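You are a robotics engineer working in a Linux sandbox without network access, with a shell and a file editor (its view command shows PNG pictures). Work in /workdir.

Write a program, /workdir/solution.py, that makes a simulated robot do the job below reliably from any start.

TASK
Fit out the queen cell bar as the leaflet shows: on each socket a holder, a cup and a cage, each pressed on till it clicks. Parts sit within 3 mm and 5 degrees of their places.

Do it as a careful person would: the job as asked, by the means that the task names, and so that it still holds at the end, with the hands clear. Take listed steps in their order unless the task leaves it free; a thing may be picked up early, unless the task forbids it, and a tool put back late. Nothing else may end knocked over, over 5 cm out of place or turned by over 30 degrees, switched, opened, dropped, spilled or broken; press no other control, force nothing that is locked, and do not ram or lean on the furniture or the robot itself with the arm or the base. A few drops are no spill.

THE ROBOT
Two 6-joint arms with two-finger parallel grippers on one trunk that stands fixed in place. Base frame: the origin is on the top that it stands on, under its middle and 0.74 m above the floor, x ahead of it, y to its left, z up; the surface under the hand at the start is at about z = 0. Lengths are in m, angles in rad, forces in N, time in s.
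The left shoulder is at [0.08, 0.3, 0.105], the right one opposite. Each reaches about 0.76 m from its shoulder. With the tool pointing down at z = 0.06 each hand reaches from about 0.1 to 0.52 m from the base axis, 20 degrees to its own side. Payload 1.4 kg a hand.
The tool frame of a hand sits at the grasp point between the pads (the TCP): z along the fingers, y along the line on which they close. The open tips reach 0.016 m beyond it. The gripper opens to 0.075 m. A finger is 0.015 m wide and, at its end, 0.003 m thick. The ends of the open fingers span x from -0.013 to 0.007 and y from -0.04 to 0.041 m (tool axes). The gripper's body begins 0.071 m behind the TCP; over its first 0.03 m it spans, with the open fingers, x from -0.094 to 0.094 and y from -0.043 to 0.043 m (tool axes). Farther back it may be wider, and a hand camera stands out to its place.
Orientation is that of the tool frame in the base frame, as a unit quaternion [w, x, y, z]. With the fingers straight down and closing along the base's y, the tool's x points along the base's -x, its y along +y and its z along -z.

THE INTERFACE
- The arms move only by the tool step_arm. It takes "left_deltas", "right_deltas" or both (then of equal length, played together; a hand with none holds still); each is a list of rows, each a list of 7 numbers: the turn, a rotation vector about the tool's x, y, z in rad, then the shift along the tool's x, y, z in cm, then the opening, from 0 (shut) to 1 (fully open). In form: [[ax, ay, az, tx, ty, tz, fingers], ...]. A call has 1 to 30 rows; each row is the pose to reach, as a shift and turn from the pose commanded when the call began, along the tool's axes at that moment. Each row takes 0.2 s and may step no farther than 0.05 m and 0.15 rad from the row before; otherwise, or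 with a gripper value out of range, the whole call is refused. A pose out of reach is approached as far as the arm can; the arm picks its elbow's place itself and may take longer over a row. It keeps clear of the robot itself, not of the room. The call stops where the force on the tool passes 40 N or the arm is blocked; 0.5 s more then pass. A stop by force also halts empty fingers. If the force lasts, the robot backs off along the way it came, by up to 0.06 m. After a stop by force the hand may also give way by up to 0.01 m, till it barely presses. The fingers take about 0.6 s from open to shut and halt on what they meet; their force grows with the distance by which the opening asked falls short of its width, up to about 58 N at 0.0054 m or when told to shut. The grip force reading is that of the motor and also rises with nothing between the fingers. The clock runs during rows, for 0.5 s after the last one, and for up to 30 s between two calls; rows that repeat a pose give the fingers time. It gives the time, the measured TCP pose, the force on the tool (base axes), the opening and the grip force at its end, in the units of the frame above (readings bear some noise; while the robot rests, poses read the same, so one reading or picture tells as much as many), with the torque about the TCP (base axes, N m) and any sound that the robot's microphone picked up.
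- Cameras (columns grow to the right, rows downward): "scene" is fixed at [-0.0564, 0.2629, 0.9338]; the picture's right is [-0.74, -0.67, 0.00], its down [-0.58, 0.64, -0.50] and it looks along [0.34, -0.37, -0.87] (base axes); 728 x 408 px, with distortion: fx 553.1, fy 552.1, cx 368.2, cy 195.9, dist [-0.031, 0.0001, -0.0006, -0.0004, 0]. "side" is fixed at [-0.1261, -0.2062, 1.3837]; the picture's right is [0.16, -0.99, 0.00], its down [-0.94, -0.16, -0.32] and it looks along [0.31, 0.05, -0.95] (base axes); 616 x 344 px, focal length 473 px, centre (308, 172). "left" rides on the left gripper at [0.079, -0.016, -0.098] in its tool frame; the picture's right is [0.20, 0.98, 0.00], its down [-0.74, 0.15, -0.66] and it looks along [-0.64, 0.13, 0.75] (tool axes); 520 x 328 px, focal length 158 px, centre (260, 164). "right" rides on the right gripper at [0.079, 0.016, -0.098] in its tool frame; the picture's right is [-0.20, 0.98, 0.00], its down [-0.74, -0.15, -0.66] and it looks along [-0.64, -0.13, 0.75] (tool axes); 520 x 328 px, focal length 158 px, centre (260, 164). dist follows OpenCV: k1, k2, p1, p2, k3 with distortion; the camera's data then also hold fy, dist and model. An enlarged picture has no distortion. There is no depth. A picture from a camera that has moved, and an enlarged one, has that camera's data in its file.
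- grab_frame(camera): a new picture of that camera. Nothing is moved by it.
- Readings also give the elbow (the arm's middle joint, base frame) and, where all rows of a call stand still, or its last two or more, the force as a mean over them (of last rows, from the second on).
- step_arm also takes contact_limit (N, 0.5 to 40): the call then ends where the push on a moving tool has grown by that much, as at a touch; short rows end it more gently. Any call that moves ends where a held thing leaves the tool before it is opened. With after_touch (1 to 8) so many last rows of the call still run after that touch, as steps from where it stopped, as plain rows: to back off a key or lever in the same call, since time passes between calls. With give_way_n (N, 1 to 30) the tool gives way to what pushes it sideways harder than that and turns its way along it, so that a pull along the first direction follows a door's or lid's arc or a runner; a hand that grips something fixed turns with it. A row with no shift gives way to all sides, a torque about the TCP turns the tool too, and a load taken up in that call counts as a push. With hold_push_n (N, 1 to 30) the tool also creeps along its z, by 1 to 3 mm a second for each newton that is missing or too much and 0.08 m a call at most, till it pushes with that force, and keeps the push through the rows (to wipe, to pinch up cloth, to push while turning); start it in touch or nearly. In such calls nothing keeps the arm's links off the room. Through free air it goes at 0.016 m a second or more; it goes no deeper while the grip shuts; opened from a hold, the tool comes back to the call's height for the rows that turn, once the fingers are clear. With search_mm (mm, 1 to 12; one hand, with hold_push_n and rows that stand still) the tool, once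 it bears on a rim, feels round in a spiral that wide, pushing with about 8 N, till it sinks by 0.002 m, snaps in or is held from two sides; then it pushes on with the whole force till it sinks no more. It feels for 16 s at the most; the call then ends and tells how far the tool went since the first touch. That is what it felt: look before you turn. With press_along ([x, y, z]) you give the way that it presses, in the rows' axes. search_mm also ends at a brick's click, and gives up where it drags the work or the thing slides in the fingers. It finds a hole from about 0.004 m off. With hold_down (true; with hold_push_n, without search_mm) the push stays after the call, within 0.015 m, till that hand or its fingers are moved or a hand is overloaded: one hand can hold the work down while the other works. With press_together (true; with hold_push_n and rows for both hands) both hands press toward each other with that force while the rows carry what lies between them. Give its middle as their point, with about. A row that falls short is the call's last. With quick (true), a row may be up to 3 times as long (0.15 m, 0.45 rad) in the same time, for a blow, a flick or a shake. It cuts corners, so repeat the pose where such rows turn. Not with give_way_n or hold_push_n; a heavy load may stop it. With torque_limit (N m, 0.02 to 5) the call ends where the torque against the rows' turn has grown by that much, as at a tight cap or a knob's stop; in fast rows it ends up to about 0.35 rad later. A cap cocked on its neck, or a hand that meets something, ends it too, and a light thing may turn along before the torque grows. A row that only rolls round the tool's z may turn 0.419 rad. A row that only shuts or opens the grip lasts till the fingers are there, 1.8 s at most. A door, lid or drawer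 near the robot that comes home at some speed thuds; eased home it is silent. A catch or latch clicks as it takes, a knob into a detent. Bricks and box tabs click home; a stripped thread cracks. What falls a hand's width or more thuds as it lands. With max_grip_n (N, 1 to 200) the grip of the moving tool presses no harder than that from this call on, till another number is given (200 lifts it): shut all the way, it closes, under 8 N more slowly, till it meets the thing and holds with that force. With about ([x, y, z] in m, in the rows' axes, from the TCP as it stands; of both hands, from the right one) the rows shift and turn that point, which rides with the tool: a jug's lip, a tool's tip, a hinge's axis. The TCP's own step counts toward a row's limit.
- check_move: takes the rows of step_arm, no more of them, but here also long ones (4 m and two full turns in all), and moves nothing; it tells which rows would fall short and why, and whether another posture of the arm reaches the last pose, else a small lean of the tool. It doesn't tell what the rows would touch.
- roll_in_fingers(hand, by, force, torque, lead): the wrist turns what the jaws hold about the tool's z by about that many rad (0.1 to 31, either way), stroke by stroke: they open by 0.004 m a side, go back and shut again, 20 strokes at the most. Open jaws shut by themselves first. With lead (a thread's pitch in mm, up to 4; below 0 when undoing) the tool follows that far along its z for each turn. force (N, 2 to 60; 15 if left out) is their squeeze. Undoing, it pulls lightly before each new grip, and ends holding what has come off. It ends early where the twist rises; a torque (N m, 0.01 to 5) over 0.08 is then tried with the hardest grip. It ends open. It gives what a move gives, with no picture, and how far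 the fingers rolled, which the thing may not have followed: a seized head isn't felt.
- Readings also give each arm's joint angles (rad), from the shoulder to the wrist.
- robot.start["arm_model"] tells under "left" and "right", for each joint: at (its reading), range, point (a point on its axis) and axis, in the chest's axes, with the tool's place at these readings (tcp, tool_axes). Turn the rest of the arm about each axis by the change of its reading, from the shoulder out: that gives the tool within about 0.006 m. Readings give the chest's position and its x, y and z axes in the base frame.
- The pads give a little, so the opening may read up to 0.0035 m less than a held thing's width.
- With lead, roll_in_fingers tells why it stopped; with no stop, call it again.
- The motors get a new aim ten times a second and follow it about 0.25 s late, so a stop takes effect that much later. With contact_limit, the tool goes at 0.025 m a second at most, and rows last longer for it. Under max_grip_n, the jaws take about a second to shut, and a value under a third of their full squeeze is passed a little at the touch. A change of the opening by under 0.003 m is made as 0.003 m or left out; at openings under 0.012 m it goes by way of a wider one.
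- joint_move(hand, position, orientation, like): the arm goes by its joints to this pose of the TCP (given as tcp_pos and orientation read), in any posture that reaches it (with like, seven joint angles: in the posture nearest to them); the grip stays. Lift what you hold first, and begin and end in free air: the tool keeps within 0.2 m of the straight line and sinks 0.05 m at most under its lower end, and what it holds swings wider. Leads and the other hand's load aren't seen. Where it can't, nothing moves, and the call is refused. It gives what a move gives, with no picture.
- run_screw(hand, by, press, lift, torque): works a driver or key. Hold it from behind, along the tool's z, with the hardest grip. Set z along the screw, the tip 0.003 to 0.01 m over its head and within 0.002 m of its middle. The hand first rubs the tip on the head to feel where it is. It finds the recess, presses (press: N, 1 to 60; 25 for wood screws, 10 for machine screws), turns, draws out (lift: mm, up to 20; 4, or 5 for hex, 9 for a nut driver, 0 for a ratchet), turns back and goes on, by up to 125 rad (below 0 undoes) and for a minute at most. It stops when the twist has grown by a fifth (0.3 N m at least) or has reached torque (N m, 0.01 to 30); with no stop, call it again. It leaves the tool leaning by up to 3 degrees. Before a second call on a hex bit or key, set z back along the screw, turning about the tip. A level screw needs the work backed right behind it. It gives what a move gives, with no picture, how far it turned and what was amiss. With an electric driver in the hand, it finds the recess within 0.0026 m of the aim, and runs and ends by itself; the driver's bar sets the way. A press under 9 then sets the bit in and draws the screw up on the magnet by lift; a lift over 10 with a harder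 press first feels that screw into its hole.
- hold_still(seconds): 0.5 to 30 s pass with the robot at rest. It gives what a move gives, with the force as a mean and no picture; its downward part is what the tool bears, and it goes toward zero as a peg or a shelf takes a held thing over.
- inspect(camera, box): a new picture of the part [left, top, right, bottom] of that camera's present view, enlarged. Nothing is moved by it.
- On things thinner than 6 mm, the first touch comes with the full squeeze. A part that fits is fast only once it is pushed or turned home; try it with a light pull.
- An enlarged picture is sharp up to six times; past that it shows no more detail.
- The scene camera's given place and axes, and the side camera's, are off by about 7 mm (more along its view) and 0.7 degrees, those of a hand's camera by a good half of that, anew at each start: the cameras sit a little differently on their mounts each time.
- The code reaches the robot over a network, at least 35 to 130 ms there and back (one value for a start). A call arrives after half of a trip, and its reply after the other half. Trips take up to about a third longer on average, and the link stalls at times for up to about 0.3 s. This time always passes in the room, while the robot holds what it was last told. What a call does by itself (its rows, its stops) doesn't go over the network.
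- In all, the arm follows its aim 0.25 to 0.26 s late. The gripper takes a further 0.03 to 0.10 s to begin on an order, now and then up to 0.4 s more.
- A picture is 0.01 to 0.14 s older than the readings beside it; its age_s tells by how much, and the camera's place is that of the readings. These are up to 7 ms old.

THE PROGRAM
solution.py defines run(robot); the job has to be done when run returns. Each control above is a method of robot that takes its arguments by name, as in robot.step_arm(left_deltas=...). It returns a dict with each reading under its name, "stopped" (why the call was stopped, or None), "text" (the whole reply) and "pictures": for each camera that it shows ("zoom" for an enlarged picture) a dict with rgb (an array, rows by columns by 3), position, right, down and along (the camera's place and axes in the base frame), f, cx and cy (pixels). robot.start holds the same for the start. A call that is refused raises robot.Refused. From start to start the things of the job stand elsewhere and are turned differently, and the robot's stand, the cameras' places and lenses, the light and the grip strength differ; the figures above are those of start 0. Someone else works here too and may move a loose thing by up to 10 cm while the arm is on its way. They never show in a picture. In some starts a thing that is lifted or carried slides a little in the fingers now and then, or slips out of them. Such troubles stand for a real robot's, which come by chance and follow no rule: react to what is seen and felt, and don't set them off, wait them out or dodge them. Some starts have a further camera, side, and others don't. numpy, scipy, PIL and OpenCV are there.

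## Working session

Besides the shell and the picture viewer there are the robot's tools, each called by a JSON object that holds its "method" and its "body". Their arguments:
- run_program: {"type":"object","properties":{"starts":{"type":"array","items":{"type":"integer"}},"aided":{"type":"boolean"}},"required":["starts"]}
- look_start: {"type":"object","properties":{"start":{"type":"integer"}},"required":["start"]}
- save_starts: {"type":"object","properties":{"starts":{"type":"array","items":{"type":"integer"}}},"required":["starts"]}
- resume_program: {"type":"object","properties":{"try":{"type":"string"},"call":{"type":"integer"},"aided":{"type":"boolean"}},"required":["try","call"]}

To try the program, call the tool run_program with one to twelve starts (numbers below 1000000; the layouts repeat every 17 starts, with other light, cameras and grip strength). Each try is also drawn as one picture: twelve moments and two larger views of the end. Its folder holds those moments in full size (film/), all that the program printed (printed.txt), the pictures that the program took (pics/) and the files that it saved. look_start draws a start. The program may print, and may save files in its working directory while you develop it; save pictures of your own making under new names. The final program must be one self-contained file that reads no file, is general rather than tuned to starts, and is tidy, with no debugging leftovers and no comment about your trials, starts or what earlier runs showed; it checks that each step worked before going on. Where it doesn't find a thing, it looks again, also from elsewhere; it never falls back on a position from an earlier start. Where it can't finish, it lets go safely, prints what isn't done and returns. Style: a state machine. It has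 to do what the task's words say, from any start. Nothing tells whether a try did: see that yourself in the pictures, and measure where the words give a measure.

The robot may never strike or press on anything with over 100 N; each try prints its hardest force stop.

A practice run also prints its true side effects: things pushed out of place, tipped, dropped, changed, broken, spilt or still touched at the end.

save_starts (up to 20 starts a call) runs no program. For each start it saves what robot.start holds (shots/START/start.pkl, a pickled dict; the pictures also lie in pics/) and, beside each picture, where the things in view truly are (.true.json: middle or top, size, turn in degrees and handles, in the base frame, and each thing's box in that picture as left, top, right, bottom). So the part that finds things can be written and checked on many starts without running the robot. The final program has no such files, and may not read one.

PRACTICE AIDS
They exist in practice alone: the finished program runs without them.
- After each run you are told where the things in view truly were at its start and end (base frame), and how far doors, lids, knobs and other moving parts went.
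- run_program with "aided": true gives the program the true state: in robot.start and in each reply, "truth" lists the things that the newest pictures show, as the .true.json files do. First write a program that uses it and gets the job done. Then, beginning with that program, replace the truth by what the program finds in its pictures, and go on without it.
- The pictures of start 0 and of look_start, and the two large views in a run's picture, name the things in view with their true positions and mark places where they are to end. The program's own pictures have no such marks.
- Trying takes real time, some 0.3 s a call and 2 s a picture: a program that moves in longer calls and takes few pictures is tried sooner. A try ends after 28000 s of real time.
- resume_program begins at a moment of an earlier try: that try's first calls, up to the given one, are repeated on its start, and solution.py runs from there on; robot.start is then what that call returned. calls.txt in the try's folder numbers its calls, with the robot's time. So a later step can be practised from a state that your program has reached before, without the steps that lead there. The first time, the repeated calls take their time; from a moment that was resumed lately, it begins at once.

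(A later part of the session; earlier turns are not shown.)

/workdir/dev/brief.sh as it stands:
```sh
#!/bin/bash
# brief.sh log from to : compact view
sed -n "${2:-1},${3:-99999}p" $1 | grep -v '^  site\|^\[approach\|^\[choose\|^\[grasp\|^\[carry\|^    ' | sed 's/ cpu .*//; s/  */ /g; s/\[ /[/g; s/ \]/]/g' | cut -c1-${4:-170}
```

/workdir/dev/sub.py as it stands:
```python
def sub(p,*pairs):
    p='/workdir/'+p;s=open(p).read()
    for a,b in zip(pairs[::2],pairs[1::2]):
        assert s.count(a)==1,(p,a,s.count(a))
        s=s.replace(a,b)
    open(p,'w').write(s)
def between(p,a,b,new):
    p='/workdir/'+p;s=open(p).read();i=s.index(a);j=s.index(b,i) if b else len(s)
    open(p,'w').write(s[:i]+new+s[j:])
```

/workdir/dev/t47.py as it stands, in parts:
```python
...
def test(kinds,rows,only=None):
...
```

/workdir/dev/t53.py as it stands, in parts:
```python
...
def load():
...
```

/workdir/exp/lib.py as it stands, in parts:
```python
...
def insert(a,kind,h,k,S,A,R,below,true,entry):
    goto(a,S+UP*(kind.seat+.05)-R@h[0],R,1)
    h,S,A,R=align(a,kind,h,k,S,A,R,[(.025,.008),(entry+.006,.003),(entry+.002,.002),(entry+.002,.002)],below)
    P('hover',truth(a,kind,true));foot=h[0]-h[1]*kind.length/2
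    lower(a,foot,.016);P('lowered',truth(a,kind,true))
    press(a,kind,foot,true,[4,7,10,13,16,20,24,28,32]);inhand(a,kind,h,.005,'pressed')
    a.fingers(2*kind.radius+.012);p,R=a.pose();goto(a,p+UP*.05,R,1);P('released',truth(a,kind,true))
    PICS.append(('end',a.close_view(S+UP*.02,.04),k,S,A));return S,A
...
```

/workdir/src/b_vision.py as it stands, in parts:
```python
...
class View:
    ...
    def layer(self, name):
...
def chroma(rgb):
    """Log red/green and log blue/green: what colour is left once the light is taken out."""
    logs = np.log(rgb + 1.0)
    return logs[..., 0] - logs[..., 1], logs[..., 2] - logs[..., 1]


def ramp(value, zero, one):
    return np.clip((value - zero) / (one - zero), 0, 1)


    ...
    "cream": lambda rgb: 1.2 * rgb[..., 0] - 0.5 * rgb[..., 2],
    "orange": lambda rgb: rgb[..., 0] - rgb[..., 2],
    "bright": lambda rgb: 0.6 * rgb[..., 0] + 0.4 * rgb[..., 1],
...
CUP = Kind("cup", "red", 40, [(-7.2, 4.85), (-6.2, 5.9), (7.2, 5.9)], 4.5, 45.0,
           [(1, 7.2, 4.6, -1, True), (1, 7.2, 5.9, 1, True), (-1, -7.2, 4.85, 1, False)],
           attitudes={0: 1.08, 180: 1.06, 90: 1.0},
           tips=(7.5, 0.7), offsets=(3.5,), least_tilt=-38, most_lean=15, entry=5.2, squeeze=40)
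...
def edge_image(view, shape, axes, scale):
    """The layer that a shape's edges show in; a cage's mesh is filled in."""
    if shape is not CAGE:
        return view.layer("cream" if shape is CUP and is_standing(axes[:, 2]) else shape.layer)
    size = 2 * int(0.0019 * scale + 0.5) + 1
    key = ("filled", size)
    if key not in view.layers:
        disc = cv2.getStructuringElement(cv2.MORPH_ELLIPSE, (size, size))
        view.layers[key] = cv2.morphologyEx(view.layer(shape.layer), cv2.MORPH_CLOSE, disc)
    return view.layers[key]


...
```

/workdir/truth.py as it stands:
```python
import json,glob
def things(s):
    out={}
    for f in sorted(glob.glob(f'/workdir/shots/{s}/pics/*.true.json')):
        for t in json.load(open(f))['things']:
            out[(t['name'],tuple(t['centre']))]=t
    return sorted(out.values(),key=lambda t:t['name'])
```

```bash
cd /workdir && grep -n "REFUSED\|\* .*stopped\|\* step_arm  \|\* joint_move  \|no route\|barred\|recover\|LOST\|UNSEEN\|RETAKE\|NOT SEATED\|\[search" runs/024_start3/log.txt | cut -c1-230 | awk '{k=$2 $3 $4; if (k!=p) print; p=k}' | head -90
```

```text
121:REFUSED joint_move it found no way there; nothing moved
214:  barred
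239:REFUSED joint_move it found no way there; nothing moved
240:[recover] call 615 t 489 cpu 47 mem 261 filled [1 1 1 0 1]
243:REFUSED joint_move it found no way there; nothing moved
244:[recover] call 623 t 495 cpu 48 mem 261 filled [1 1 1 0 1]
260:  barred
298:  * joint_move  stopped (left hand): the held thing left the tool; the commanded pose is now the measured one [-0.3, 0.2, 2.0]
299:[recover] call 782 t 633 cpu 56 mem 261 filled [1 1 1 1 1]
300:  LOST 0.0000
302:[search] call 789 t 640 cpu 56 mem 261 filled [1 1 1 1 1]
436:  held #162 like 0.50 second 0.33 slide 0.2  RETAKE gap 11.0 TRUE-est [-2.84 -2.97 -2.49] tilt 5
561:  barred
578:REFUSED joint_move it found no way there; nothing moved
595:  held #223 like 0.52 second 0.33 slide 0.2  RETAKE gap 11.0 TRUE-est [ 0.17 -1.97 -2.5 ] tilt 3
671:  barred
693:REFUSED joint_move it found no way there; nothing moved
694:[recover] call 2115 t 1738 cpu 109 mem 281 filled [2 2 2 1 2]
697:  barred
700:REFUSED joint_move it found no way there; nothing moved
701:[recover] call 2125 t 1744 cpu 111 mem 281 filled [2 2 2 1 2]
717:  barred
720:REFUSED joint_move it found no way there; nothing moved
721:[recover] call 2190 t 1803 cpu 115 mem 281 filled [2 2 2 1 2]
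737:REFUSED joint_move it found no way there; nothing moved
738:[recover] call 2251 t 1857 cpu 119 mem 281 filled [2 2 2 1 2]
741:  barred
744:REFUSED joint_move it found no way there; nothing moved
745:[recover] call 2260 t 1862 cpu 120 mem 281 filled [2 2 2 1 2]
764:REFUSED joint_move it found no way there; nothing moved
895:  barred
902:  held #328 like 0.62 second 0.38 slide 0.2 swing 0.30 0.69 0.2 RETAKE gap 22.0 TRUE-est [ 0.08  0.73 -0.99] tilt 1
918:REFUSED joint_move it found no way there; nothing moved
919:[recover] call 2732 t 2261 cpu 145 mem 281 filled [2 2 2 2 2]
922:REFUSED joint_move it found no way there; nothing moved
923:[recover] call 2742 t 2270 cpu 146 mem 281 filled [2 2 2 2 2]
927:  held #334 like 0.67 second 0.38 slide -0.0 swing 0.33 0.68 0.3 RETAKE gap 22.0 TRUE-est [ 0.33 -0.47 -1.24] tilt 1
943:  barred
950:  held #340 like 0.46 second 0.34 slide -0.0 swing 0.22 0.51 0.2 RETAKE gap 22.0 TRUE-est [ 0.82  0.06 -0.92] tilt 3
966:  barred
970:  held #346 like 0.52 second 0.40 slide -0.0 swing 0.24 0.38 -3.5 RETAKE gap 22.0 TRUE-est [ 0.77  0.04 -0.67] tilt 2
986:  barred
998:  held #354 like 0.69 second 0.48 slide -0.0 swing 0.33 0.68 0.1 RETAKE gap 21.7 TRUE-est [ 0.35  0.01 -1.07] tilt 1
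1002:  held #356 like 0.70 second 0.49 slide -0.0 swing 0.31 0.66 0.1 RETAKE gap 21.7 TRUE-est [ 0.07  0.08 -0.72] tilt 1
1018:REFUSED joint_move it found no way there; nothing moved
1019:[recover] call 3034 t 2533 cpu 175 mem 281 filled [2 2 2 2 2]
1023:  held #362 like 0.63 second 0.43 slide -0.0 swing 0.30 0.72 0.1 RETAKE gap 21.7 TRUE-est [-0.1   0.27 -0.85] tilt 1
1039:REFUSED joint_move it found no way there; nothing moved
1040:[recover] call 3113 t 2606 cpu 181 mem 281 filled [2 2 2 2 2]
1046:  held #370 like 0.69 second 0.47 slide -0.0 swing 0.33 0.77 -0.2 RETAKE gap 21.3 TRUE-est [-0.18 -0.85 -1.27] tilt 1
1050:  held #372 like 0.71 second 0.49 slide -0.0 swing 0.32 0.72 -0.2 RETAKE gap 21.3 TRUE-est [-0.43 -0.68 -1.2 ] tilt 1
1066:REFUSED joint_move it found no way there; nothing moved
1067:[recover] call 3199 t 2681 cpu 188 mem 281 filled [2 2 2 2 2]
1070:REFUSED joint_move it found no way there; nothing moved
1071:[recover] call 3207 t 2686 cpu 189 mem 281 filled [2 2 2 2 2]
1080:  held #380 like 0.60 second 0.38 slide -0.0 swing 0.31 0.68 0.3 RETAKE gap 22.0 TRUE-est [ 0.1   0.32 -1.28] tilt 1
1097:  held #386 like 0.50 second 0.34 slide -0.0 swing 0.18 0.63 -0.1 RETAKE gap 22.0 TRUE-est [ 1.23  0.13 -0.99] tilt 3
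1113:  barred
1119:REFUSED joint_move it found no way there; nothing moved
1120:[recover] call 3364 t 2830 cpu 206 mem 281 filled [2 2 2 2 2]
1123:  barred
1127:  held #392 like 0.79 second 0.77 slide -2.0 swing 0.33 0.69 0.5 RETAKE gap 22.0 TRUE-est [-0.59 -0.03 -1.61] tilt 1
1144:  held #398 like 0.48 second 0.34 slide -0.0 swing 0.23 0.40 -4.7 RETAKE gap 21.7 TRUE-est [ 0.98 -0.39 -1.08] tilt 3
1152:  * joint_move  stopped (right hand): the force on the tool passed its limit at 40 N (the readings are from after the stop); the commanded pose is now the measured one [-0.7, 0.0, 0.5]
1153:[recover] call 3482 t 2941 cpu 219 mem 281 filled [2 2 2 2 2]
1157:  UNSEEN #399 [ 221.93 -228.64   33.  ] moved [0. 0. 0.] turned 0 ev 1.50 was 1.50 face [ 0.48  0.34 -0.  ] TRUE-est [ 76.18  70.64 -21.  ] tilt 90
1159:[search] call 3500 t 2958 cpu 221 mem 281 filled [2 2 2 2 2]
1265:REFUSED joint_move it found no way there; nothing moved
1266:[recover] call 3869 t 3228 cpu 238 mem 284 filled [2 2 2 2 2]
1298:  barred
1327:REFUSED joint_move it found no way there; nothing moved
1328:[recover] call 3994 t 3326 cpu 245 mem 284 filled [2 2 2 2 2]
1373:REFUSED joint_move it found no way there; nothing moved
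1374:[recover] call 4121 t 3434 cpu 251 mem 284 filled [2 2 2 2 2]
1378:  held #479 like 0.63 second 0.40 slide -0.0 swing 0.13 0.41 -0.7 RETAKE gap 21.7 TRUE-est [-1.16  0.8   1.03] tilt 1
1394:REFUSED joint_move it found no way there; nothing moved
1395:[recover] call 4199 t 3506 cpu 260 mem 284 filled [2 2 2 2 2]
1629:  barred
1637:  UNSEEN #581 [ 223.53 -199.33   33.  ] moved [0. 0. 0.] turned 0 ev 1.50 was 1.50 face [50.52 -0.89] TRUE-est [-88.43  25.33  38.  ] tilt 0
1639:[search] call 4976 t 4169 cpu 296 mem 284 filled [3 3 2 2 3]
1647:  UNSEEN #582 [ 149.17 -170.12   34.72] moved [0. 0. 0.] turned 0 ev 1.00 was 1.00 face [15.9  -0.27] TRUE-est [-14.07  -3.88  36.28] tilt 0
1649:END [3 3 2 2 3] {'survey': 1, 'choose': 1001, 'approach': 60, 'grasp': 51, 'carry': 121, 'align': 41, 'press': 26, 'release': 13, 'withdraw': 17, 'set_down': 36, 'recover': 20, 'search': 3} calls 5098 real 2881
```

```bash
cd /workdir && python3 - <<'E'
import sys; sys.path.insert(0,'dev')
from sub import sub
sub('src/b_vision.py','''    "orange": lambda rgb''','''    "rim": lambda rgb: (1.2 * rgb[..., 0] - 0.5 * rgb[..., 2]) * (0.3 + 0.7 * ramp(chroma(rgb)[0], 0.05, 0.2)),
    "orange": lambda rgb''','''view.layer("cream" if shape is CUP''','''view.layer("rim" if shape is CUP''')
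E
cd dev; cat > t57.py <<'E'
from t47 import *
rows=pickle.load(open('appr2.pkl','rb'))
rows=[r for r in rows if r[2]=='cup' and not (r[0].endswith('021_start1') and r[1]>160) and not (r[0].endswith('021_start2') and r[1]>200 and r[1]%4)]
test(['cup'],rows)
E
time python3 t57.py
```

```text
017_4 400 cup 90 none; 017_4 474 cup 0 none; 017_7 298 cup 90 none; 021_5 96 cup 90 none; 021_5 100 cup 90 none; 021_5 184 cup 90 none; 024_7 159 cup 0 none; 024_7 163 cup 0 none; 
[(('cup', 0, 'none'), 3), (('cup', 0, 'ok'), 197), (('cup', 90, 'none'), 5), (('cup', 90, 'ok'), 401), (('cup', 180, 'ok'), 65)]
{('cup', 90): array([-2.37,  1.3 ,  4.96]), ('cup', 0): array([-1.57,  1.16,  3.79]), ('cup', 180): array([-1.32, -0.94,  1.21])}
real	1m9.680s
user	1m11.091s
sys	0m10.837s
```

```bash
cd /workdir && bash dev/brief.sh runs/024_start3/log.txt 205 312 190
```

```text
REFUSED joint_move it found no way there; nothing moved
REFUSED joint_move it found no way there; nothing moved
 held #76 like 0.43 second 0.33 slide -0.2 gap 22.4 TRUE-est [1.1 -0.78 -2.07] tilt 6
 >align holder miss [9.66 3.32 12.06] centre [9.6 3.44 12.06] tilt 2.7 cam [-0.84 0.48] TRUE [9. 3. 11.] tilt 6
[withdraw] call 544 t 428
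 held #78 like 0.42 second 0.32 slide -0.2 gap 22.4 TRUE-est [1.1 -0.88 -2.09] tilt 5
 PLAN holder [-0.55 0. 12.65] [0.27 -0. -0.96] r p[138. -286. 47.] b165 t-16 l0 g36 c5.2 s3
 barred
 PLAN holder [-0.55 0. 12.65] [0.27 -0. -0.96] r p[138. -287. 47.] b150 t-16 l0 g36 c7.6 s3
 barred
 PLAN holder [-0.55 0. 12.65] [0.27 -0. -0.96] r p[222. -281. 20.] b270 t-16 l0 g36 c11.1 sNone
[set_down] call 558 t 440
 touch [0. -2.68 -5.07 -5.3 -5.58] [-0.1, 1.3, 9.0]
 PLAN holder [223.18 -284.85 8.] [0. 0. 1.] r p[223. -280. 19.] b270 t-28 l0 g36 c1.0 sNone
 seen #79 [222.75 -284.01 9.8] moved [-0.43 0.84 1.8] turned 2 ev 1.00 was 1.50 face [0.42 0.32 -0.2] TRUE-est [-1.65 -1.99 -1.8] tilt 0
 follow #80 sup 0.60 n 204 [222.86 -283.78 9.45] tool [-12.1 0.14 32.22] gamma 28.1 side 0.1 gap 35.3 TRUE-est [-1.76 -2.21 -1.45] tilt 0
 follow #81 sup 0.59 n 204 [223.41 -283.54 8.93] tool [-1.52 -0.24 12.42] gamma 28.2 side 0.2 gap 35.3 TRUE-est [-2.31 -2.46 -0.93] tilt 0
 follow #82 sup 0.64 n 204 [223.26 -283.77 8.84] tool [-1.45 -0.21 12.41] gamma 28.3 side 0.3 gap 35.3 TRUE-est [-2.16 -2.23 -0.84] tilt 0
 grip True 0.0224 want [-0.88 -0. 12.12] seen [-1.45 -0.08 12.42]
 PLAN holder [-1.45 -0. 12.41] [0.47 0. -0.88] r p[140. -287. 47.] b165 t-28 l0 g36 c7.5 s3
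 barred
 PLAN holder [-1.45 -0. 12.41] [0.47 0. -0.88] r p[138. -289. 47.] b135 t-28 l0 g36 c7.9 s3
 barred
 PLAN holder [-1.45 -0. 12.41] [0.47 0. -0.88] r p[139. -288. 47.] b150 t-28 l0 g36 c8.8 s3
REFUSED joint_move it found no way there; nothing moved
[recover] call 615 t 489
 PLAN holder [-1.45 -0. 12.41] [0.47 0. -0.88] r p[139. -288. 47.] b150 t-28 l0 g36 c11.8 s3
REFUSED joint_move it found no way there; nothing moved
[recover] call 623 t 495
 PLAN holder [-1.45 -0. 12.41] [0.47 0. -0.88] r p[222. -279. 20.] b270 t-28 l0 g36 c13.2 sNone
[set_down] call 634 t 506
 touch [0. -2.9 -5.6 -6.83 -6.93] [-1.0, 1.5, 6.9]
 PLAN holder [222.02 -284.75 8.] [0. 0. 1.] r p[222. -278. 18.] b270 t-38 l0 g36 c1.4 sNone
 seen #84 [222.58 -283.35 9.35] moved [0.56 1.4 1.35] turned 3 ev 1.00 was 1.50 face [0.42 0.32 -0.2] TRUE-est [-2.48 -2.65 -1.35] tilt 0
 follow #85 sup 0.55 n 207 [222.62 -283.54 9.24] tool [-15.07 0.66 30.46] gamma 38.1 side 0.3 gap 35.0 TRUE-est [-2.52 -2.46 -1.24] tilt 0
 follow #86 sup 0.55 n 207 [222.75 -283.28 8.49] tool [-1.24 0.25 12.79] gamma 38.0 side 0.4 gap 35.0 TRUE-est [-2.65 -2.71 -0.49] tilt 0
 follow #87 sup 0.59 n 208 [222.86 -283.42 8.47] tool [-1.28 0.24 12.86] gamma 38.0 side 0.7 gap 35.0 TRUE-est [-2.76 -2.58 -0.47] tilt 0
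 grip True 0.0220 want [-0.81 -0. 12.41] seen [-1.27 0.35 12.87]
 PLAN holder [-1.28 0. 12.86] [0.62 0. -0.79] r p[142. -286. 46.] b180 t-38 l0 g36 c9.4 s3
 barred
 PLAN holder [-1.28 0. 12.86] [0.62 0. -0.79] r p[142. -287. 46.] b165 t-38 l0 g36 c10.7 s3
[align] call 689 t 555
 held #89 like 0.59 second 0.55 slide 0.2 gap 22.0 TRUE-est [-1.09 0.11 -2.18] tilt 1
 held #91 like 0.59 second 0.56 slide 0.4 gap 22.0 TRUE-est [-1.84 -0.69 -2.08] tilt 1
 >align holder miss [-0.03 -0.03 18.42] centre [-0.07 -0.06 18.42] tilt 1.2 cam [-0.76 0.2] TRUE [-1. 1. 19.] tilt 1
 held #93 like 0.50 second 0.47 slide 0.8 gap 22.0 TRUE-est [-1.9 0. -2.75] tilt 1
 >align holder miss [-0.39 0.19 10.83] centre [-0.44 0.19 10.83] tilt 1.3 cam [-0.76 0.21] TRUE [-1. 1. 11.] tilt 1
[press] call 701 t 562
 touch [0. -3.09 -4.2 -5.02] [4.0, -1.0, 6.0]
 push 10 [1.72 -0.94 2.2] [-1.2, -0.2, 9.7] 0
 push 15 [2.1 -1.16 -0.8] [1.2, 0.3, 14.9] 0
 * joint_move heard: snap None 
 push 20 [2.86 -1.11 -4.13] [0.9, -1.0, 20.1] 1
[release] call 715 t 575
 seated #96 sup 0.68 n 184 [136.09 -285.59 37.55] tool [-19.91 -0.24 39.92] gamma 37.2 side 2.9 gap 35.3 TRUE-est [-0.99 -0.41 -2.55] tilt 0
 >seated share 0.97 holder miss [0.07 0.06 0.95] cam [-0.77 0.21] TRUE [0. 0. 0.] tilt 0
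 PLAN cup [325.42 47.5 5.8] [-0.96 -0.27 0.01] r p[315. 45. 17.] b196 t44 l0 g24 c1.1 sNone
 seen #97 [323.57 48.7 4.29] moved [-1.85 1.2 -1.51] turned 178 ev 1.00 was 0.12 face [24.26 0.42] TRUE-est [0.53 -1.7 1.71] tilt 90
 PLAN cup [323.6 168.57 5.9] [-0.81 0.59 0.01] l p[315. 175. 17.] b144 t44 l0 g24 c1.5 sNone
 seen #98 [323.07 167.54 6.03] moved [-0.53 -1.03 0.13] turned 2 ev 1.00 was 0.33 face [23.46 2.6] TRUE-est [0.03 1.46 -0.03] tilt 90
 follow #99 sup 0.99 n 85 [324.68 168.04 5.79] tool [13.77 2.37 32.11] gamma 45.6 side -0.3 gap 23.9 TRUE-est [-1.58 0.96 0.21] tilt 90
 touch [0. -2.23 -4.67 -6.42 -6.15] [-4.5, 2.6, 12.1]
 follow #100 sup 0.93 n 86 [325.25 167.33 5.32] tool [-0.51 1.87 15.6] gamma 45.1 side -0.5 gap 23.9 TRUE-est [-2.14 1.68 0.68] tilt 90
 follow #101 sup 1.00 n 86 [325.06 167.08 5.17] tool [-0.09 -0.61 16.26] gamma 45.1 side 0.4 gap 23.9 TRUE-est [-1.96 1.92 0.83] tilt 90
 grip True 0.0106 want [0.38 -0. 15.72] seen [0.44 0.24 16.34]
 PLAN cup [-0.09 -0. 16.26] [0.71 0. -0.71] l p[257. -137. 21.] b225 t-38 l0 g24 c3.6 sNone
 * joint_move stopped (left hand): the held thing left the tool; the commanded pose is now the measured one [-0.3, 0.2, 2.0]
[recover] call 782 t 633
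 LOST 0.0000
[search] call 789 t 640
bar [135.3 -229.67 24.53] offset [-0.1 -0. 0.] true [135. -230. 24.] Counter({'cage': 5, 'cup': 5})
```

```bash
cd /workdir && bash dev/brief.sh runs/024_start3/log.txt 105 130 190; echo ...; sed -n 170,208p runs/024_start3/log.txt | cut -c1-170; cat dev/t53.py
```

```text
 push 10 [-0.48 -1.09 -0.55] [0.1, -1.3, 14.2] 1
[release] call 325 t 247
 seated #41 sup 0.71 n 213 [134.19 -229.24 37.24] tool [1.06 0.29 45.01] gamma 0.2 side -0.3 gap 35.3 TRUE-est [0.91 -0.75 -2.24] tilt 0
 >seated share 1.00 holder miss [-0.14 0.18 0.93] cam [-1. 0.] TRUE [0. 0. 0.] tilt 0
 PLAN holder [345.1 4.38 7.79] [0. -0.01 1.] r p[343. 6. 19.] b315 t-15 l0 g36 c0.8 sNone
 seen #42 [345.65 5.41 7.53] moved [0.55 1.03 -0.26] turned 1 ev 1.00 was 1.00 face [0.45 0.19 -0.] TRUE-est [-0.55 -0.41 0.47] tilt 0
 follow #43 sup 0.71 n 207 [346. 5.93 7.3] tool [-6.21 -0.26 32.75] gamma 15.6 side 0.1 gap 35.3 TRUE-est [-0.9 -0.93 0.7] tilt 0
 follow #44 sup 0.69 n 207 [346.84 6.39 7.2] tool [0.38 0.58 11.92] gamma 15.4 side -0.1 gap 35.3 TRUE-est [-1.73 -1.39 0.8] tilt 0
 follow #45 sup 0.70 n 207 [346.43 5.85 7.17] tool [0.3 0.62 11.92] gamma 15.7 side 0.1 gap 35.3 TRUE-est [-1.33 -0.85 0.83] tilt 0
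 grip True 0.0220 want [-0.27 -0. 11.76] seen [0.67 0.85 12.02]
 PLAN holder [0.3 0. 11.92] [0.27 0. -0.96] r p[136. -345. 46.] b105 t-16 l0 g36 c3.4 s4
REFUSED joint_move it found no way there; nothing moved
[align] call 371 t 287
 held #47 like 0.50 second 0.34 slide -0.0 gap 22.0 TRUE-est [0.66 -0.76 -1.37] tilt 2
 held #49 like 0.49 second 0.34 slide -0.0 gap 22.0 TRUE-est [0.4 -0.71 -1.66] tilt 1
 >align holder miss [-0.37 0.35 17.65] centre [-0.41 0.36 17.65] tilt 1.7 cam [-0.25 0.93] TRUE [-1. 0. 18.] tilt 1
 held #51 like 0.52 second 0.36 slide -0.0 gap 22.0 TRUE-est [0.85 -0.91 -2.21] tilt 1
 >align holder miss [-0.73 0.72 10.21] centre [-0.75 0.72 10.21] tilt 1.6 cam [-0.24 0.93] TRUE [-1. 0. 10.] tilt 1
...
REFUSED joint_move it found no way there; nothing moved
REFUSED joint_move it found no way there; nothing moved
REFUSED joint_move it found no way there; nothing moved
REFUSED joint_move it found no way there; nothing moved
REFUSED joint_move it found no way there; nothing moved
  held #68 like 0.42 second 0.31 slide -0.4   gap 22.4 TRUE-est [ 2.03 -0.16 -1.84] tilt 6
  site #69 sup 0.90 n 188 [ 133.03 -285.53   26.35] [ 0.04 -0.35  0.26]
  >align holder miss [12.18  2.54 12.49] centre [12.04  2.69 12.48] tilt 1.3 cam [-0.84  0.48] TRUE [12.  3. 13.] tilt 6
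REFUSED joint_move it found no way there; nothing moved
REFUSED joint_move it found no way there; nothing moved
REFUSED joint_move it found no way there; nothing moved
REFUSED joint_move it found no way there; nothing moved
REFUSED joint_move it found no way there; nothing moved
  held #70 like 0.43 second 0.31 slide -0.4   gap 22.4 TRUE-est [ 1.35 -0.76 -1.72] tilt 6
  site #71 sup 0.76 n 187 [ 133.47 -285.56   25.12] [ 1.52 -1.    0.5 ]
  >align holder miss [11.4  3.2 13.6] centre [11.28  3.33 13.6 ] tilt 2.4 cam [-0.84  0.48] TRUE [11.  3. 13.] tilt 6
REFUSED joint_move it found no way there; nothing moved
REFUSED joint_move it found no way there; nothing moved
REFUSED joint_move it found no way there; nothing moved
REFUSED joint_move it found no way there; nothing moved
REFUSED joint_move it found no way there; nothing moved
  held #72 like 0.43 second 0.33 slide -0.2   gap 22.4 TRUE-est [ 1.27 -1.02 -1.52] tilt 6
  site #73 sup 0.70 n 189 [ 133.36 -285.46   24.9 ] [ 1.83 -1.27  0.52]
  >align holder miss [10.56  3.38 13.62] centre [10.47  3.5  13.62] tilt 2.8 cam [-0.84  0.48] TRUE [10.  3. 13.] tilt 6
REFUSED joint_move it found no way there; nothing moved
REFUSED joint_move it found no way there; nothing moved
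REFUSED joint_move it found no way there; nothing moved
REFUSED joint_move it found no way there; nothing moved
REFUSED joint_move it found no way there; nothing moved
  held #74 like 0.45 second 0.33 slide -0.4   gap 22.4 TRUE-est [ 1.51 -0.68 -2.14] tilt 6
  site #75 sup 0.67 n 184 [ 133.48 -285.71   25.12] [ 2.28 -0.84  0.59]
  >align holder miss [10.19  3.26 12.03] centre [10.12  3.39 12.03] tilt 3.2 cam [-0.84  0.48] TRUE [10.  3. 11.] tilt 6
REFUSED joint_move it found no way there; nothing moved
REFUSED joint_move it found no way there; nothing moved
REFUSED joint_move it found no way there; nothing moved
REFUSED joint_move it found no way there; nothing moved
REFUSED joint_move it found no way there; nothing moved
  held #76 like 0.43 second 0.33 slide -0.2   gap 22.4 TRUE-est [ 1.1  -0.78 -2.07] tilt 6
  site #77 sup 0.68 n 186 [ 133.4  -285.66   25.01] [ 1.8  -0.88  0.45]
from common import *
import re
def load():
    Q=[];Y=[];T=Counter()
    for s in (3,0):
        st,out=pickle.load(open(f'/workdir/runs/023_start{s}/self.pkl','rb'))
        for q,t in out:
            T[re.sub(r'[-\d.]+','#',t)[:230]]+=1
            y=0 if 'short' not in t else 1 if "robot's body" in t and 'no clear' in t else -1
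            if y>=0: Q.append(q);Y.append(y)
    class Rb: start=st
    return np.array(Q),np.array(Y),Arm(Rb,'right'),T
if __name__=='__main__':
    Q,Y,arm,T=load()
    for t,n in T.most_common(8): print(n,t)
    p,R,J,_=arm.chain.frames(Q);S=hand_spheres(arm.chain,.035)
    hand=p[:,None]+S[:,:3]@R.swapaxes(1,2)
    base=cylinder_distance(hand,[cylinder(arm.chain.base,arm.chain.base+UP*.15,.043)])-S[:,3]
    beam=cylinder_distance(hand,[cylinder(np.array([0.005, -0.3, 0.035]), np.array([0.005, 0.3, 0.035]), 0.025)])-S[:,3]
    up=(J[:,2]-J[:,1])[:,None];off=hand-J[:,1:2];sh=np.clip((off*up).sum(-1,keepdims=True)/(up**2).sum(-1,keepdims=True),0,1)
    own=np.linalg.norm(off-sh*up,axis=-1)-.035-S[:,3]
    D=np.stack([base,beam,own]);m=D.min((0,2));which=D.min(2).argmin(0);sp=D.min(0).argmin(1)
    print(J[0,:2]*1e3)
    for w,nm in enumerate(('base','beam','upper')):
        for lo,hi,g in ((0,36,'finger'),(36,48,'body'),(48,55,'motor'),(55,58,'camera')):
            s=(which==w)&(sp>=lo)&(sp<hi)
            print(nm,g,' '.join('%d:%d/%d'%(e,Y[s&(m*1e3>=e)&(m*1e3<e+5)].sum(),(s&(m*1e3>=e)&(m*1e3<e+5)).sum()) for e in range(-30,20,5)))
```

```bash
cd /workdir && bash dev/brief.sh runs/024_start3/log.txt 660 790 150 | grep -v "follow\|seen\|touch\|held\| grip"
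```

```text
 PLAN cup [222.32 -285.02 7.2] [0. 0. 1.] r p[222. -282. 25.] b270 t-15 l0 g24 c0.6 sNone
 PLAN cup [-1.08 0. 17.48] [0.26 0. -0.96] r p[139. -287. 62.] b165 t-15 l0 g24 c7.5 s3
 barred
 PLAN cup [-1.08 0. 17.48] [0.26 0. -0.96] r p[138. -287. 62.] b150 t-15 l0 g24 c10.5 s3
 barred
 PLAN cup [-1.08 0. 17.48] [0.26 0. -0.96] r p[222. -280. 24.] b270 t-15 l0 g24 c14.2 sNone
[set_down] call 2055 t 1685
 PLAN cup [221.91 -285.35 7.2] [0. 0. 1.] r p[222. -278. 24.] b270 t-38 l0 g24 c1.4 sNone
 PLAN cup [-3.91 0. 16.83] [0.62 0. -0.78] r p[143. -286. 61.] b180 t-38 l0 g24 c10.7 s3
 barred
 PLAN cup [-3.91 0. 16.83] [0.62 0. -0.78] r p[140. -291. 61.] b135 t-38 l0 g24 c11.1 s3
REFUSED joint_move it found no way there; nothing moved
[recover] call 2115 t 1738
 PLAN cup [-3.91 0. 16.83] [0.62 0. -0.78] r p[142. -288. 61.] b165 t-38 l0 g24 c11.7 s3
 barred
 PLAN cup [-3.91 0. 16.83] [0.62 0. -0.78] r p[142. -289. 61.] b150 t-38 l0 g24 c13.6 s3
REFUSED joint_move it found no way there; nothing moved
[recover] call 2125 t 1744
 PLAN cup [-3.91 0. 16.83] [0.62 0. -0.78] r p[222. -277. 23.] b270 t-38 l0 g24 c15.1 sNone
[set_down] call 2137 t 1757
 PLAN cup [221.92 -286.08 7.2] [0. 0. 1.] r p[225. -280. 24.] b240 t-38 l0 g24 c1.5 sNone
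 PLAN cup [-4.89 -0. 18.01] [0.62 -0. -0.79] r p[139. -292. 62.] b120 t-38 l0 g24 c11.3 s3
 barred
 PLAN cup [-4.89 -0. 18.01] [0.62 -0. -0.79] r p[140. -291. 62.] b135 t-38 l0 g24 c15.8 s3
REFUSED joint_move it found no way there; nothing moved
[recover] call 2190 t 1803
 PLAN cup [-4.89 -0. 18.01] [0.62 -0. -0.79] r p[222. -179. 24.] b90 t-38 l0 g24 c17.0 sNone
[set_down] call 2201 t 1812
 PLAN cup [222.05 -170.18 7.2] [0. 0. 1.] r p[225. -174. 24.] b120 t-28 l0 g24 c1.0 sNone
 PLAN cup [-4.03 0. 16.76] [0.47 0. -0.88] r p[139. -287. 62.] b165 t-28 l0 g24 c13.4 s3
REFUSED joint_move it found no way there; nothing moved
[recover] call 2251 t 1857
 PLAN cup [-4.03 0. 16.76] [0.47 0. -0.88] r p[138. -289. 62.] b135 t-28 l0 g24 c14.2 s3
 barred
 PLAN cup [-4.03 0. 16.76] [0.47 0. -0.88] r p[139. -287. 62.] b165 t-28 l0 g24 c16.5 s3
REFUSED joint_move it found no way there; nothing moved
[recover] call 2260 t 1862
 PLAN cup [-4.03 0. 16.76] [0.47 0. -0.88] r p[139. -287. 62.] b165 t-28 l0 g24 c19.5 s3
[align] call 2270 t 1873
 >align cup miss [0.96 0.04 15.82] centre [0.92 0.06 15.82] tilt 0.9 cam [-0.85 0.23] TRUE [0. 0. 16.] tilt 1
 >align cup miss [0.02 -0.05 7.99] centre [0.05 -0.03 7.99] tilt 1.6 cam [-0.85 0.23] TRUE [-1. 0. 8.] tilt 1
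[press] call 2280 t 1877
 push 10 [2.05 -0.39 -0.49] [0.8, -0.5, 11.7] 0
 push 15 [2.6 -0.56 -1.04] [0.7, -0.6, 16.8] 0
 * joint_move heard: snap None 
 push 20 [2.7 -0.57 -2.49] [0.2, 0.3, 21.7] 1
[release] call 2296 t 1893
REFUSED joint_move it found no way there; nothing moved
 seated #276 sup 0.54 n 112 [135.67 -285.83 42.95] tool [-14.83 -0.57 37.82] gamma 27.0 side -0.5 gap 23.6 TRUE-est [-0.57 -0.17 2.05] tilt 0
 >seated share 0.86 cup miss [0.76 -0.35 -4.05] cam [-0.86 0.23] TRUE [0. 0. 0.] tilt 0
 PLAN cage [194.12 -383.01 11.44] [-0.51 -0.86 0.08] r p[190. -394. 23.] b238 t29 l10 g35 c2.8 sNone
 PLAN cage [119.97 -487.69 11.55] [0.66 0.75 -0.02] r p[125. -482. 21.] b48 t-0 l0 g35 c0.1 sNone
 PLAN cage [120.93 -585.98 10.86] [0.19 0.98 -0.04] r p[122. -579. 20.] b79 t-0 l0 g35 c0.1 sNone
 PLAN cage [-6.98 0. 9.33] [1. 0. 0.03] r p[219. -110. 21.] b120 t-2 l0 g35 c8.2 sNone
```

```bash
cd /workdir/dev && python3 - <<'E'
from common import *
import re
T=Counter();ex={}
for s in (3,0):
    st,out=pickle.load(open(f'/workdir/runs/023_start{s}/self.pkl','rb'))
    for q,t in out:
        k=re.sub(r'[-\d.]+','#',t);T[k]+=1;ex[k]=t
for k,n in T.most_common(20): print(n,ex[k][:500],'\n')
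E
sed -n 150,168p ../runs/024_start3/log.txt | cut -c1-170; sed -n 60,219p ../src/a_geometry.py
```

```text
592 right hand would fall short: row 1 (row 1: the arm would meet the robot's body; short by 0.026 m and 0.175 rad; no clear posture reaches the last pose from here) 

530 every row is in reach 

429 right hand would fall short: row 1 (row 1: the arm would meet the robot's body; short by 0.031 m and 0.157 rad; no clear posture reaches the last pose from here; it does with the tool turned by [0.087, 0.524, -0.035] rad about the base axes) 

164 right hand would fall short: row 1 (row 1: the arm would meet the robot's body; short by 0.074 m and 0.227 rad; another posture of the arm reaches the last pose) 

39 right hand would fall short: row 1 (row 1: joint 4 at its end (1 is at the shoulder); short by 0.128 m and 1.117 rad; another posture of the arm reaches the last pose) 

24 right hand would fall short: row 1 (row 1: joint 4 at its end (1 is at the shoulder); short by 0.111 m and 1.396 rad; no clear posture reaches the last pose from here) 

20 right hand would fall short: row 1 (row 1: joint 4 at its end (1 is at the shoulder); short by 0.15 m and 1.728 rad; no clear posture reaches the last pose from here; it does with the tool turned by [0.0, 0.262, 0.0] rad about the base axes) 

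1 right hand would fall short: row 1 (row 1: joint 4, 6 at its end (1 is at the shoulder); short by 0.124 m and 1.274 rad; no clear posture reaches the last pose from here) 

1 right hand would fall short: row 1 (row 1: the arm can't take that pose from this posture; short by 0.073 m and 1.03 rad; no clear posture reaches the last pose from here; it does with the tool turned by [-0.244, -0.07, -0.052] rad about the base axes) 

  seen #59 [221.   138.91   9.54] moved [-0.88  2.25  1.  ] turned 3 ev 1.00 was 1.00 face [ 0.5   0.35 -0.  ] TRUE-est [ 0.1  -2.91 -1.54] tilt 0
[grasp] call 430 t 332 cpu 38 mem 261 filled [1 1 1 0 1]
  follow #60 sup 0.62 n 207 [220.28 139.49   9.18] tool [-6.99  0.91 34.19] gamma 15.7 side -0.3 gap 35.3 TRUE-est [ 0.82 -3.49 -1.18] tilt 0
  follow #61 sup 0.66 n 208 [219.99 140.21   8.98] tool [-0.58  1.61 12.77] gamma 15.7 side -0.2 gap 35.3 TRUE-est [ 1.11 -4.21 -0.98] tilt 0
  follow #62 sup 0.67 n 208 [219.86 140.28   8.93] tool [-0.49  1.33 12.45] gamma 15.8 side -0.2 gap 35.3 TRUE-est [ 1.24 -4.28 -0.93] tilt 0
  grip True 0.0224 want [-0.27  0.   11.76] seen [-0.93  1.17 12.43]
[carry] call 462 t 361 cpu 38 mem 261 filled [1 1 1 0 1]
  PLAN holder [-0.49  0.   12.45] [ 0.27 -0.   -0.96] r p[ 138. -287.   47.] b150 t-16 l0 g36 c3.9 s3
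REFUSED joint_move it found no way there; nothing moved
[align] call 470 t 368 cpu 39 mem 261 filled [1 1 1 0 1]
  held #64 like 0.41 second 0.32 slide -0.4   gap 22.4 TRUE-est [ 1.07 -0.37 -1.37] tilt 5
  site #65 sup 0.97 n 149 [ 133.88 -285.47   25.93] [ 0.27 -0.56  0.29]
REFUSED joint_move it found no way there; nothing moved
REFUSED joint_move it found no way there; nothing moved
REFUSED joint_move it found no way there; nothing moved
REFUSED joint_move it found no way there; nothing moved
REFUSED joint_move it found no way there; nothing moved
  held #66 like 0.42 second 0.32 slide -0.2   gap 22.4 TRUE-est [ 1.31 -0.77 -1.97] tilt 5
  site #67 sup 0.89 n 185 [ 133.48 -285.46   26.38] [ 0.25 -0.5   0.18]
    x = unit(x - axis * (x @ axis))
    return np.column_stack([x, np.cross(axis, x), axis])


def spun(angle, axis):
    """Rotations by an array of angles about axis 0 (x), 1 (y) or 2 (z)."""
    angle = np.asarray(angle, float)
    R = np.zeros(angle.shape + (3, 3))
    i, j = (axis + 1) % 3, (axis + 2) % 3
    R[..., axis, axis] = 1
    R[..., i, i] = R[..., j, j] = np.cos(angle)
    R[..., j, i] = np.sin(angle)
    R[..., i, j] = -R[..., j, i]
    return R


def applied(R, v):
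    return (R @ np.asarray(v)[..., None])[..., 0]


def tool_axes(bearing, tilt):
    """A downward tool whose camera lies toward bearing; a positive tilt lowers the camera."""
    return spun(np.asarray(bearing) - np.pi, 2) @ spun(-np.asarray(tilt), 1) @ TOOL_DOWN


class Chain:
    """One arm's kinematics, and the model of where it truly is at given readings.

    The arm turns about the vertical, pitches at shoulder, elbow and wrist, then leans and rolls
    the tool. Its links are complex numbers (outward + i * upward) in the plane of the arm.
    Joint angles and poses may come as stacks.
    """

    JOINTS = [0, 1, 3, 4, 5, 6]
    GIVE = np.radians([0.0, 0.06, 0.1, 0.35, 0.45, 0.0])     # rad per N m of gravity load
    PLAY = np.radians([0.09, 0.04, 0.04, 0.08, 0.08, 0.06])  # half the backlash
    # Errors: joint offsets, shift of the base, turn of the camera about the fingertips, give.
    SPREAD = np.r_[0.015, 0.03, 0.04, 0.04, 0.04, 0.04, [0.012] * 3, [0.007] * 3,
                   1e-6, 0.0007, 0.001, 0.003, 0.003, 1e-6]

    def __init__(self, model, chest, picture):
        at, axes = np.array(model["at"])[self.JOINTS], np.array(model["axis"])[self.JOINTS]
        points, tcp = np.array(model["point"])[self.JOINTS] + chest, np.array(model["tcp"]) + chest
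        self.low, self.high = np.array(model["range"])[self.JOINTS].T
        self.low[2] = 0.45                   # the elbow stays bent
        self.base = points[0] * [1, 1, 0]
        self.sign = np.sign(axes[0, 2])      # the left arm is the right one's mirror image
        wrist = points[5] + axes[5] * (axes[5] @ (points[4] - points[5]))
        corners = np.vstack([points[1:4], wrist]) - self.base
        corners = corners @ heading(self.sign * at[0]) + 1j * corners[:, 2]
        self.shoulder, self.links = corners[0], np.diff(corners) * np.exp(1j * np.cumsum(at[1:4]))
        self.offset = np.zeros(3)
        tool = self.frames(at)[1]
        self.offset = tool.T @ (tcp - wrist)
        self.errors = np.zeros(len(self.SPREAD))
        place, camera = camera_of(picture)
        self.given_mount = (tool.T @ (place - tcp), tool.T @ camera)
        self.mount_shift = np.zeros(3)

    def frames(self, q):
        """TCP, tool axes, and the place and axis of each joint."""
        pitches = np.cumsum(q[..., 1:4], -1)
        corners = self.shoulder + np.cumsum(self.links * np.exp(-1j * pitches), -1)
        corners = np.concatenate([0 * corners[..., :1], 0 * corners[..., :1] + self.shoulder,
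                                  corners, corners[..., 2:]], -1)
        places = self.base + heading(self.sign * q[..., :1]) * corners.real[..., None] + UP * corners.imag[..., None]
        pitched = spun(self.sign * q[..., 0], 2) @ spun(pitches[..., 2] - np.pi, 1)
        R = pitched @ spun(self.sign * (np.pi / 2 - q[..., 4]), 0) @ spun(-self.sign * q[..., 5], 2) @ TOOL_DOWN
        across = pitched[..., 1]
        axes = np.stack([0 * across + self.sign * UP, across, across, across,
                         -self.sign * pitched[..., 0], self.sign * R[..., 2]], -2)
        return places[..., 5, :] + R @ self.offset, R, places, axes

    def solve(self, p, R):
        """Joint angles that give a pose; NaN where it is too far."""
        wrist = p - R @ self.offset - self.base
        turn = np.arctan2(wrist[..., 1], wrist[..., 0])
        M = spun(-turn, 2) @ R @ TOOL_DOWN
        pitch = np.arctan2(M[..., 0, 2], M[..., 2, 2]) + np.pi
        upper, fore, hand = self.links
        span = (np.hypot(wrist[..., 0], wrist[..., 1]) + 1j * wrist[..., 2]
                - self.shoulder - hand * np.exp(-1j * pitch))
        cosine = (np.abs(span) ** 2 - abs(upper) ** 2 - abs(fore) ** 2) / (2 * abs(upper * fore))
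        elbow = np.arccos(np.where(np.abs(cosine) <= 1, cosine, np.nan)) + np.angle(fore / upper)
        shoulder = np.angle((upper + fore * np.exp(-1j * elbow)) * np.conj(span))
        return np.stack([self.sign * turn, shoulder, elbow, wrapped(pitch - shoulder - elbow),
                         np.pi / 2 + self.sign * np.arcsin(np.clip(M[..., 1, 2], -1, 1)),
                         -self.sign * np.arctan2(M[..., 1, 0], M[..., 1, 1])], -1)

    def slack(self, q):
        """How far the nearest joint is from its stop; -1 for a pose out of reach."""
        return np.nan_to_num(np.minimum(q - self.low, self.high - q).min(-1), nan=-1.0)

    def jacobian(self, q, point):
        """Motion and turn of a point of the room, carried by the tool, for each joint."""
        _, _, places, axes = self.frames(q + self.bias(q))
        return np.vstack([np.cross(axes, point - self.errors[6:9] - places).T, axes.T])

    def gravity_load(self, q):
        _, R, P, axes = self.frames(q)
        masses = [(1, 1.4, (P[..., 1, :] + P[..., 2, :]) / 2), (2, 1.0, (P[..., 2, :] + P[..., 3, :]) / 2),
                  (3, 0.8, P[..., 4, :]), (5, 0.7, P[..., 5, :] + 0.075 * R[..., 2])]
        load = np.zeros(q.shape)
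        for last, mass, centre in masses:
            arm = centre[..., None, :] - P
            load -= 9.8 * mass * (np.arange(6) <= last) * (axes[..., 0] * arm[..., 1] - axes[..., 1] * arm[..., 0])
        return load

    def bias(self, q, lag=0.0):
        """True joint angles less the readings; lag is the way each joint last moved."""
        return self.errors[:6] + (self.GIVE + self.errors[12:]) * self.gravity_load(q) - self.PLAY * lag

    def true_frames(self, q, lag=0.0):
        p, R, places, axes = self.frames(q + self.bias(q, lag))
        return p + self.errors[6:9], R, places + self.errors[6:9], axes

    def pose(self, q, lag=0.0):
        return self.true_frames(q, lag)[:2]

    def readings_for(self, p, R):
        """The readings at which the tool truly has this pose."""
        true = self.solve(p - self.errors[6:9], R)
        return true - self.bias(true - self.errors[:6])

    def mount(self):
        """The camera's place and axes in the tool frame."""
        turn = rot(self.errors[9:12])
        return TIP + turn @ (self.given_mount[0] + self.mount_shift - TIP), turn @ self.given_mount[1]

    def readings_of(self, picture, near):
        """The joint readings behind a picture's camera data, which has more digits."""
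        place, axes = camera_of(picture)
        R = axes @ self.given_mount[1].T
        q = self.solve(place - R @ self.given_mount[0], R)
        return q if np.abs(q - near).max() < 0.02 else near


def camera_of(picture):
    axes = np.column_stack([picture["right"], picture["down"], picture["along"]])
    return np.array(picture["position"], float), Rotation.from_matrix(axes).as_matrix()


# The gripper, in the tool frame. The pads meet in the plane y = 0.
TIP = np.array([0.007, 0.0, 0.016])


def finger_back(z):
    return np.interp(z, [-0.064, -0.053, -0.026, 0.0165], [-0.097, -0.07, -0.046, -0.005])


def finger_thickness(z):
    return np.interp(z, [-0.064, -0.036, -0.0103, 0.015], [0.025, 0.018, 0.00765, 0.00326])


def in_fingers(points, gap, margin):
    """Which points (tool frame) lie in the fingers or in the body behind them."""
    x, y, z = points[..., 0], np.abs(points[..., 1]), points[..., 2]
    finger = ((z < 0.0165 + margin) & (x > finger_back(z) - 1.4 * margin) & (y > gap / 2 - margin)
              & (y < gap / 2 + finger_thickness(z) + margin))
    return (x < 0.007 + margin) & (z > -0.2) & (finger | ((z < -0.06) & (y < 0.05)))
```

```bash
cd /workdir/dev && python3 t53.py | tail -14; cat t54.py | head -40
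```

```text
[[  60.   -300.1     0.  ]
 [  72.93 -284.84  105.2 ]]
base finger -30:1/1 -25:0/0 -20:1/1 -15:3/3 -10:5/5 -5:4/4 0:3/4 5:1/1 10:2/11 15:0/5
base body -30:9/9 -25:10/10 -20:5/5 -15:14/14 -10:7/7 -5:9/10 0:8/8 5:11/12 10:3/8 15:0/9
base motor -30:0/0 -25:1/1 -20:0/0 -15:0/0 -10:0/0 -5:0/0 0:0/0 5:0/1 10:0/1 15:0/0
base camera -30:18/18 -25:23/23 -20:15/16 -15:15/15 -10:11/16 -5:7/16 0:8/11 5:4/18 10:1/14 15:2/24
beam finger -30:16/16 -25:14/16 -20:13/17 -15:18/22 -10:10/17 -5:7/14 0:9/15 5:9/15 10:6/13 15:2/16
beam body -30:0/0 -25:2/2 -20:1/1 -15:0/1 -10:0/0 -5:1/3 0:0/1 5:1/1 10:0/1 15:0/0
beam motor -30:0/0 -25:0/0 -20:0/0 -15:0/0 -10:0/0 -5:0/0 0:0/0 5:0/0 10:0/0 15:0/0
beam camera -30:0/0 -25:0/0 -20:0/0 -15:0/1 -10:0/0 -5:0/0 0:0/1 5:0/0 10:0/1 15:0/1
upper finger -30:13/13 -25:23/23 -20:16/16 -15:28/28 -10:17/17 -5:31/31 0:16/16 5:18/18 10:11/19 15:1/16
upper body -30:27/27 -25:24/24 -20:29/29 -15:32/32 -10:28/28 -5:24/24 0:23/23 5:17/21 10:18/27 15:23/41
upper motor -30:4/4 -25:3/3 -20:8/8 -15:4/4 -10:2/2 -5:7/7 0:4/4 5:4/5 10:0/3 15:0/2
upper camera -30:35/35 -25:50/50 -20:54/54 -15:45/54 -10:28/51 -5:23/48 0:9/45 5:0/38 10:2/46 15:0/51
from t53 import *
from scipy.optimize import minimize
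Q,Y,arm,T=load()
p,R,J,AX=arm.chain.frames(Q);S0=hand_spheres(arm.chain,.035)
names='ru rb hb rs ws bx bz rbeam cx cy cz rc r2 r3 rbody'.split()
x0=np.array([45,53,150,40,20,5,35,28,87,17,-107,12,15,22,10.])
def model(x,parts=False):
    ru,rb,hb,rs,ws,bx,bz,rbeam,cx,cy,cz,rc,r2,r3,rbody=x/1e3
    S=S0.copy();S[55]=[cx,cy,cz,rc];S[56,3]=r2;S[57,3]=r3;S[36:48,3]=rbody
    hand=p[:,None]+S[:,:3]@R.swapaxes(1,2)
    base=cylinder_distance(hand,[cylinder(arm.chain.base,arm.chain.base+UP*hb,rb)])
    beam=cylinder_distance(hand,[cylinder(np.array([bx,-0.3,bz]), np.array([bx,0.3,bz]),rbeam)])
    up=(J[:,2]-J[:,1])[:,None];off=hand-J[:,1:2];sh=np.clip((off*up).sum(-1,keepdims=True)/(up**2).sum(-1,keepdims=True),0,1)
    own=np.linalg.norm(off-sh*up,axis=-1)-ru
    al=(off*AX[:,1:2]).sum(-1);sho=corner_distance(np.sqrt((off**2).sum(-1)-al**2)-rs,np.abs(al)-ws)
    D=np.stack([base,beam,own,sho])-S[:,3]
    return D if parts else D.min((0,2))*1e3
def loss(x):
    m=model(x);z=np.where(Y,m,-m)/2
    return np.log1p(np.log1p(np.exp(np.clip(z,-30,30)))).sum()+(((x-x0)/15)**2).sum()
r=minimize(loss,x0,method='Powell',options=dict(maxiter=5,xtol=.1))
print(dict(zip(names,r.x.round(1))),r.fun);m=model(r.x)
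print(' '.join('%d:%d/%d'%(e,Y[(m>=e)&(m<e+3)].sum(),((m>=e)&(m<e+3)).sum()) for e in range(-21,21,3)))
D=model(r.x,True);w=D.min(2).argmin(0);sp=D.min(0).argmin(1)
print(Counter((int(a),int(b)//6*6 if b<54 else int(b),int(y)) for a,b,y,mm in zip(w,sp,Y,m) if (mm>3 and y) or (mm<-3 and not y)).most_common(10))
```

```bash
cd /workdir/dev && python3 pics.py 24_3 327 328 334 340 346 354 386 398 479 c3; bash brief.sh ../runs/024_start3/log.txt 1110 1160 170
```

```text
 grip True 0.0220 want [5.79 -0. -0.42] seen [5.51 0.81 -1.29]
 PLAN cage [5.92 0. -1.06] [0.47 0. -0.88] r p[134. -346. 67.] b75 t-28 l0 g35 c9.3 s4
 barred
 PLAN cage [5.92 0. -1.06] [0.47 0. -0.88] r p[139. -339. 67.] b210 t-28 l0 g35 c9.3 s4
 barred
 PLAN cage [5.92 0. -1.06] [0.47 0. -0.88] r p[136. -346. 67.] b105 t-28 l0 g35 c9.8 s4
REFUSED joint_move it found no way there; nothing moved
[recover] call 3364 t 2830
 PLAN cage [5.92 0. -1.06] [0.47 0. -0.88] r p[138. -338. 67.] b225 t-28 l0 g35 c10.0 s4
 barred
 PLAN cage [5.92 0. -1.06] [0.47 0. -0.88] r p[138. -345. 67.] b135 t-28 l0 g35 c10.4 s4
[align] call 3375 t 2840
 held #392 like 0.79 second 0.77 slide -2.0 swing 0.33 0.69 0.5 RETAKE gap 22.0 TRUE-est [-0.59 -0.03 -1.61] tilt 1
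 PLAN cage [5.92 0. -1.06] [0.47 0. -0.88] r p[225. -119. 29.] b135 t-28 l0 g35 c15.0 sNone
[set_down] call 3382 t 2846
 touch [0. -2.52 -5.07 -7.4 -7.68 -8.2] [0.6, -0.5, 6.5]
 PLAN cage [221.73 -115.7 33.] [0. 0. 1.] r p[222. -117. 66.] b270 t15 l0 g35 c0.3 sNone
 seen #393 [220.38 -114.79 31.53] moved [-1.35 0.91 -1.47] turned 1 ev 1.00 was 1.50 face [25.55 -0.] TRUE-est [-0.28 -2.2 1.47] tilt 0
 follow #394 sup 0.76 n 118 [219.7 -115.44 33.1] tool [12.96 1.29 51.56] gamma -15.1 side -0.7 gap 35.0 TRUE-est [0.4 -1.56 -0.1] tilt 0
 follow #395 sup 0.86 n 120 [220.41 -115.15 33.2] tool [6.87 0.24 31.8] gamma -15.1 side -0.9 gap 35.0 TRUE-est [-0.3 -1.85 -0.2] tilt 0
 follow #396 sup 0.86 n 120 [220.68 -115.18 32.99] tool [6.78 0.19 31.87] gamma -15.2 side -0.9 gap 35.0 TRUE-est [-0.58 -1.81 0.01] tilt 0
 grip True 0.0217 want [7.15 0. 31.99] seen [6.69 0.36 31.9]
 PLAN cage [6.78 0. 31.87] [-0.26 -0. -0.96] r p[134. -340. 103.] b135 t15 l0 g35 c11.5 s4
[align] call 3441 t 2901
 held #398 like 0.48 second 0.34 slide -0.0 swing 0.23 0.40 -4.7 RETAKE gap 21.7 TRUE-est [0.98 -0.39 -1.08] tilt 3
 PLAN cage [6.78 0. 31.87] [-0.26 -0. -0.96] r p[223. -230. 66.] b300 t15 l0 g35 c15.5 sNone
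[set_down] call 3449 t 2908
 touch [0. -3.33 -6.33 -7.54 -7.54] [1.8, 0.4, 9.6]
 PLAN cage [221.93 -228.64 33.] [0. 0. 1.] r p[222. -229. 29.] b90 t-0 l0 g35 c1.1 sNone
 * joint_move stopped (right hand): the force on the tool passed its limit at 40 N (the readings are from after the stop); the commanded pose is now the measured one [-0.
[recover] call 3482 t 2941
 PLAN cage [221.93 -228.64 33.] [0. 0. 1.] r p[222. -228. 29.] b300 t-0 l0 g35 c1.1 sNone
 UNSEEN #399 [221.93 -228.64 33.] moved [0. 0. 0.] turned 0 ev 1.50 was 1.50 face [0.48 0.34 -0.] TRUE-est [76.18 70.64 -21.] tilt 90
[search] call 3500 t 2958
bar [135.3 -229.67 24.53] offset [-0.1 -0. 0.] true [135. -230. 24.] Counter({'cage': 5})
```

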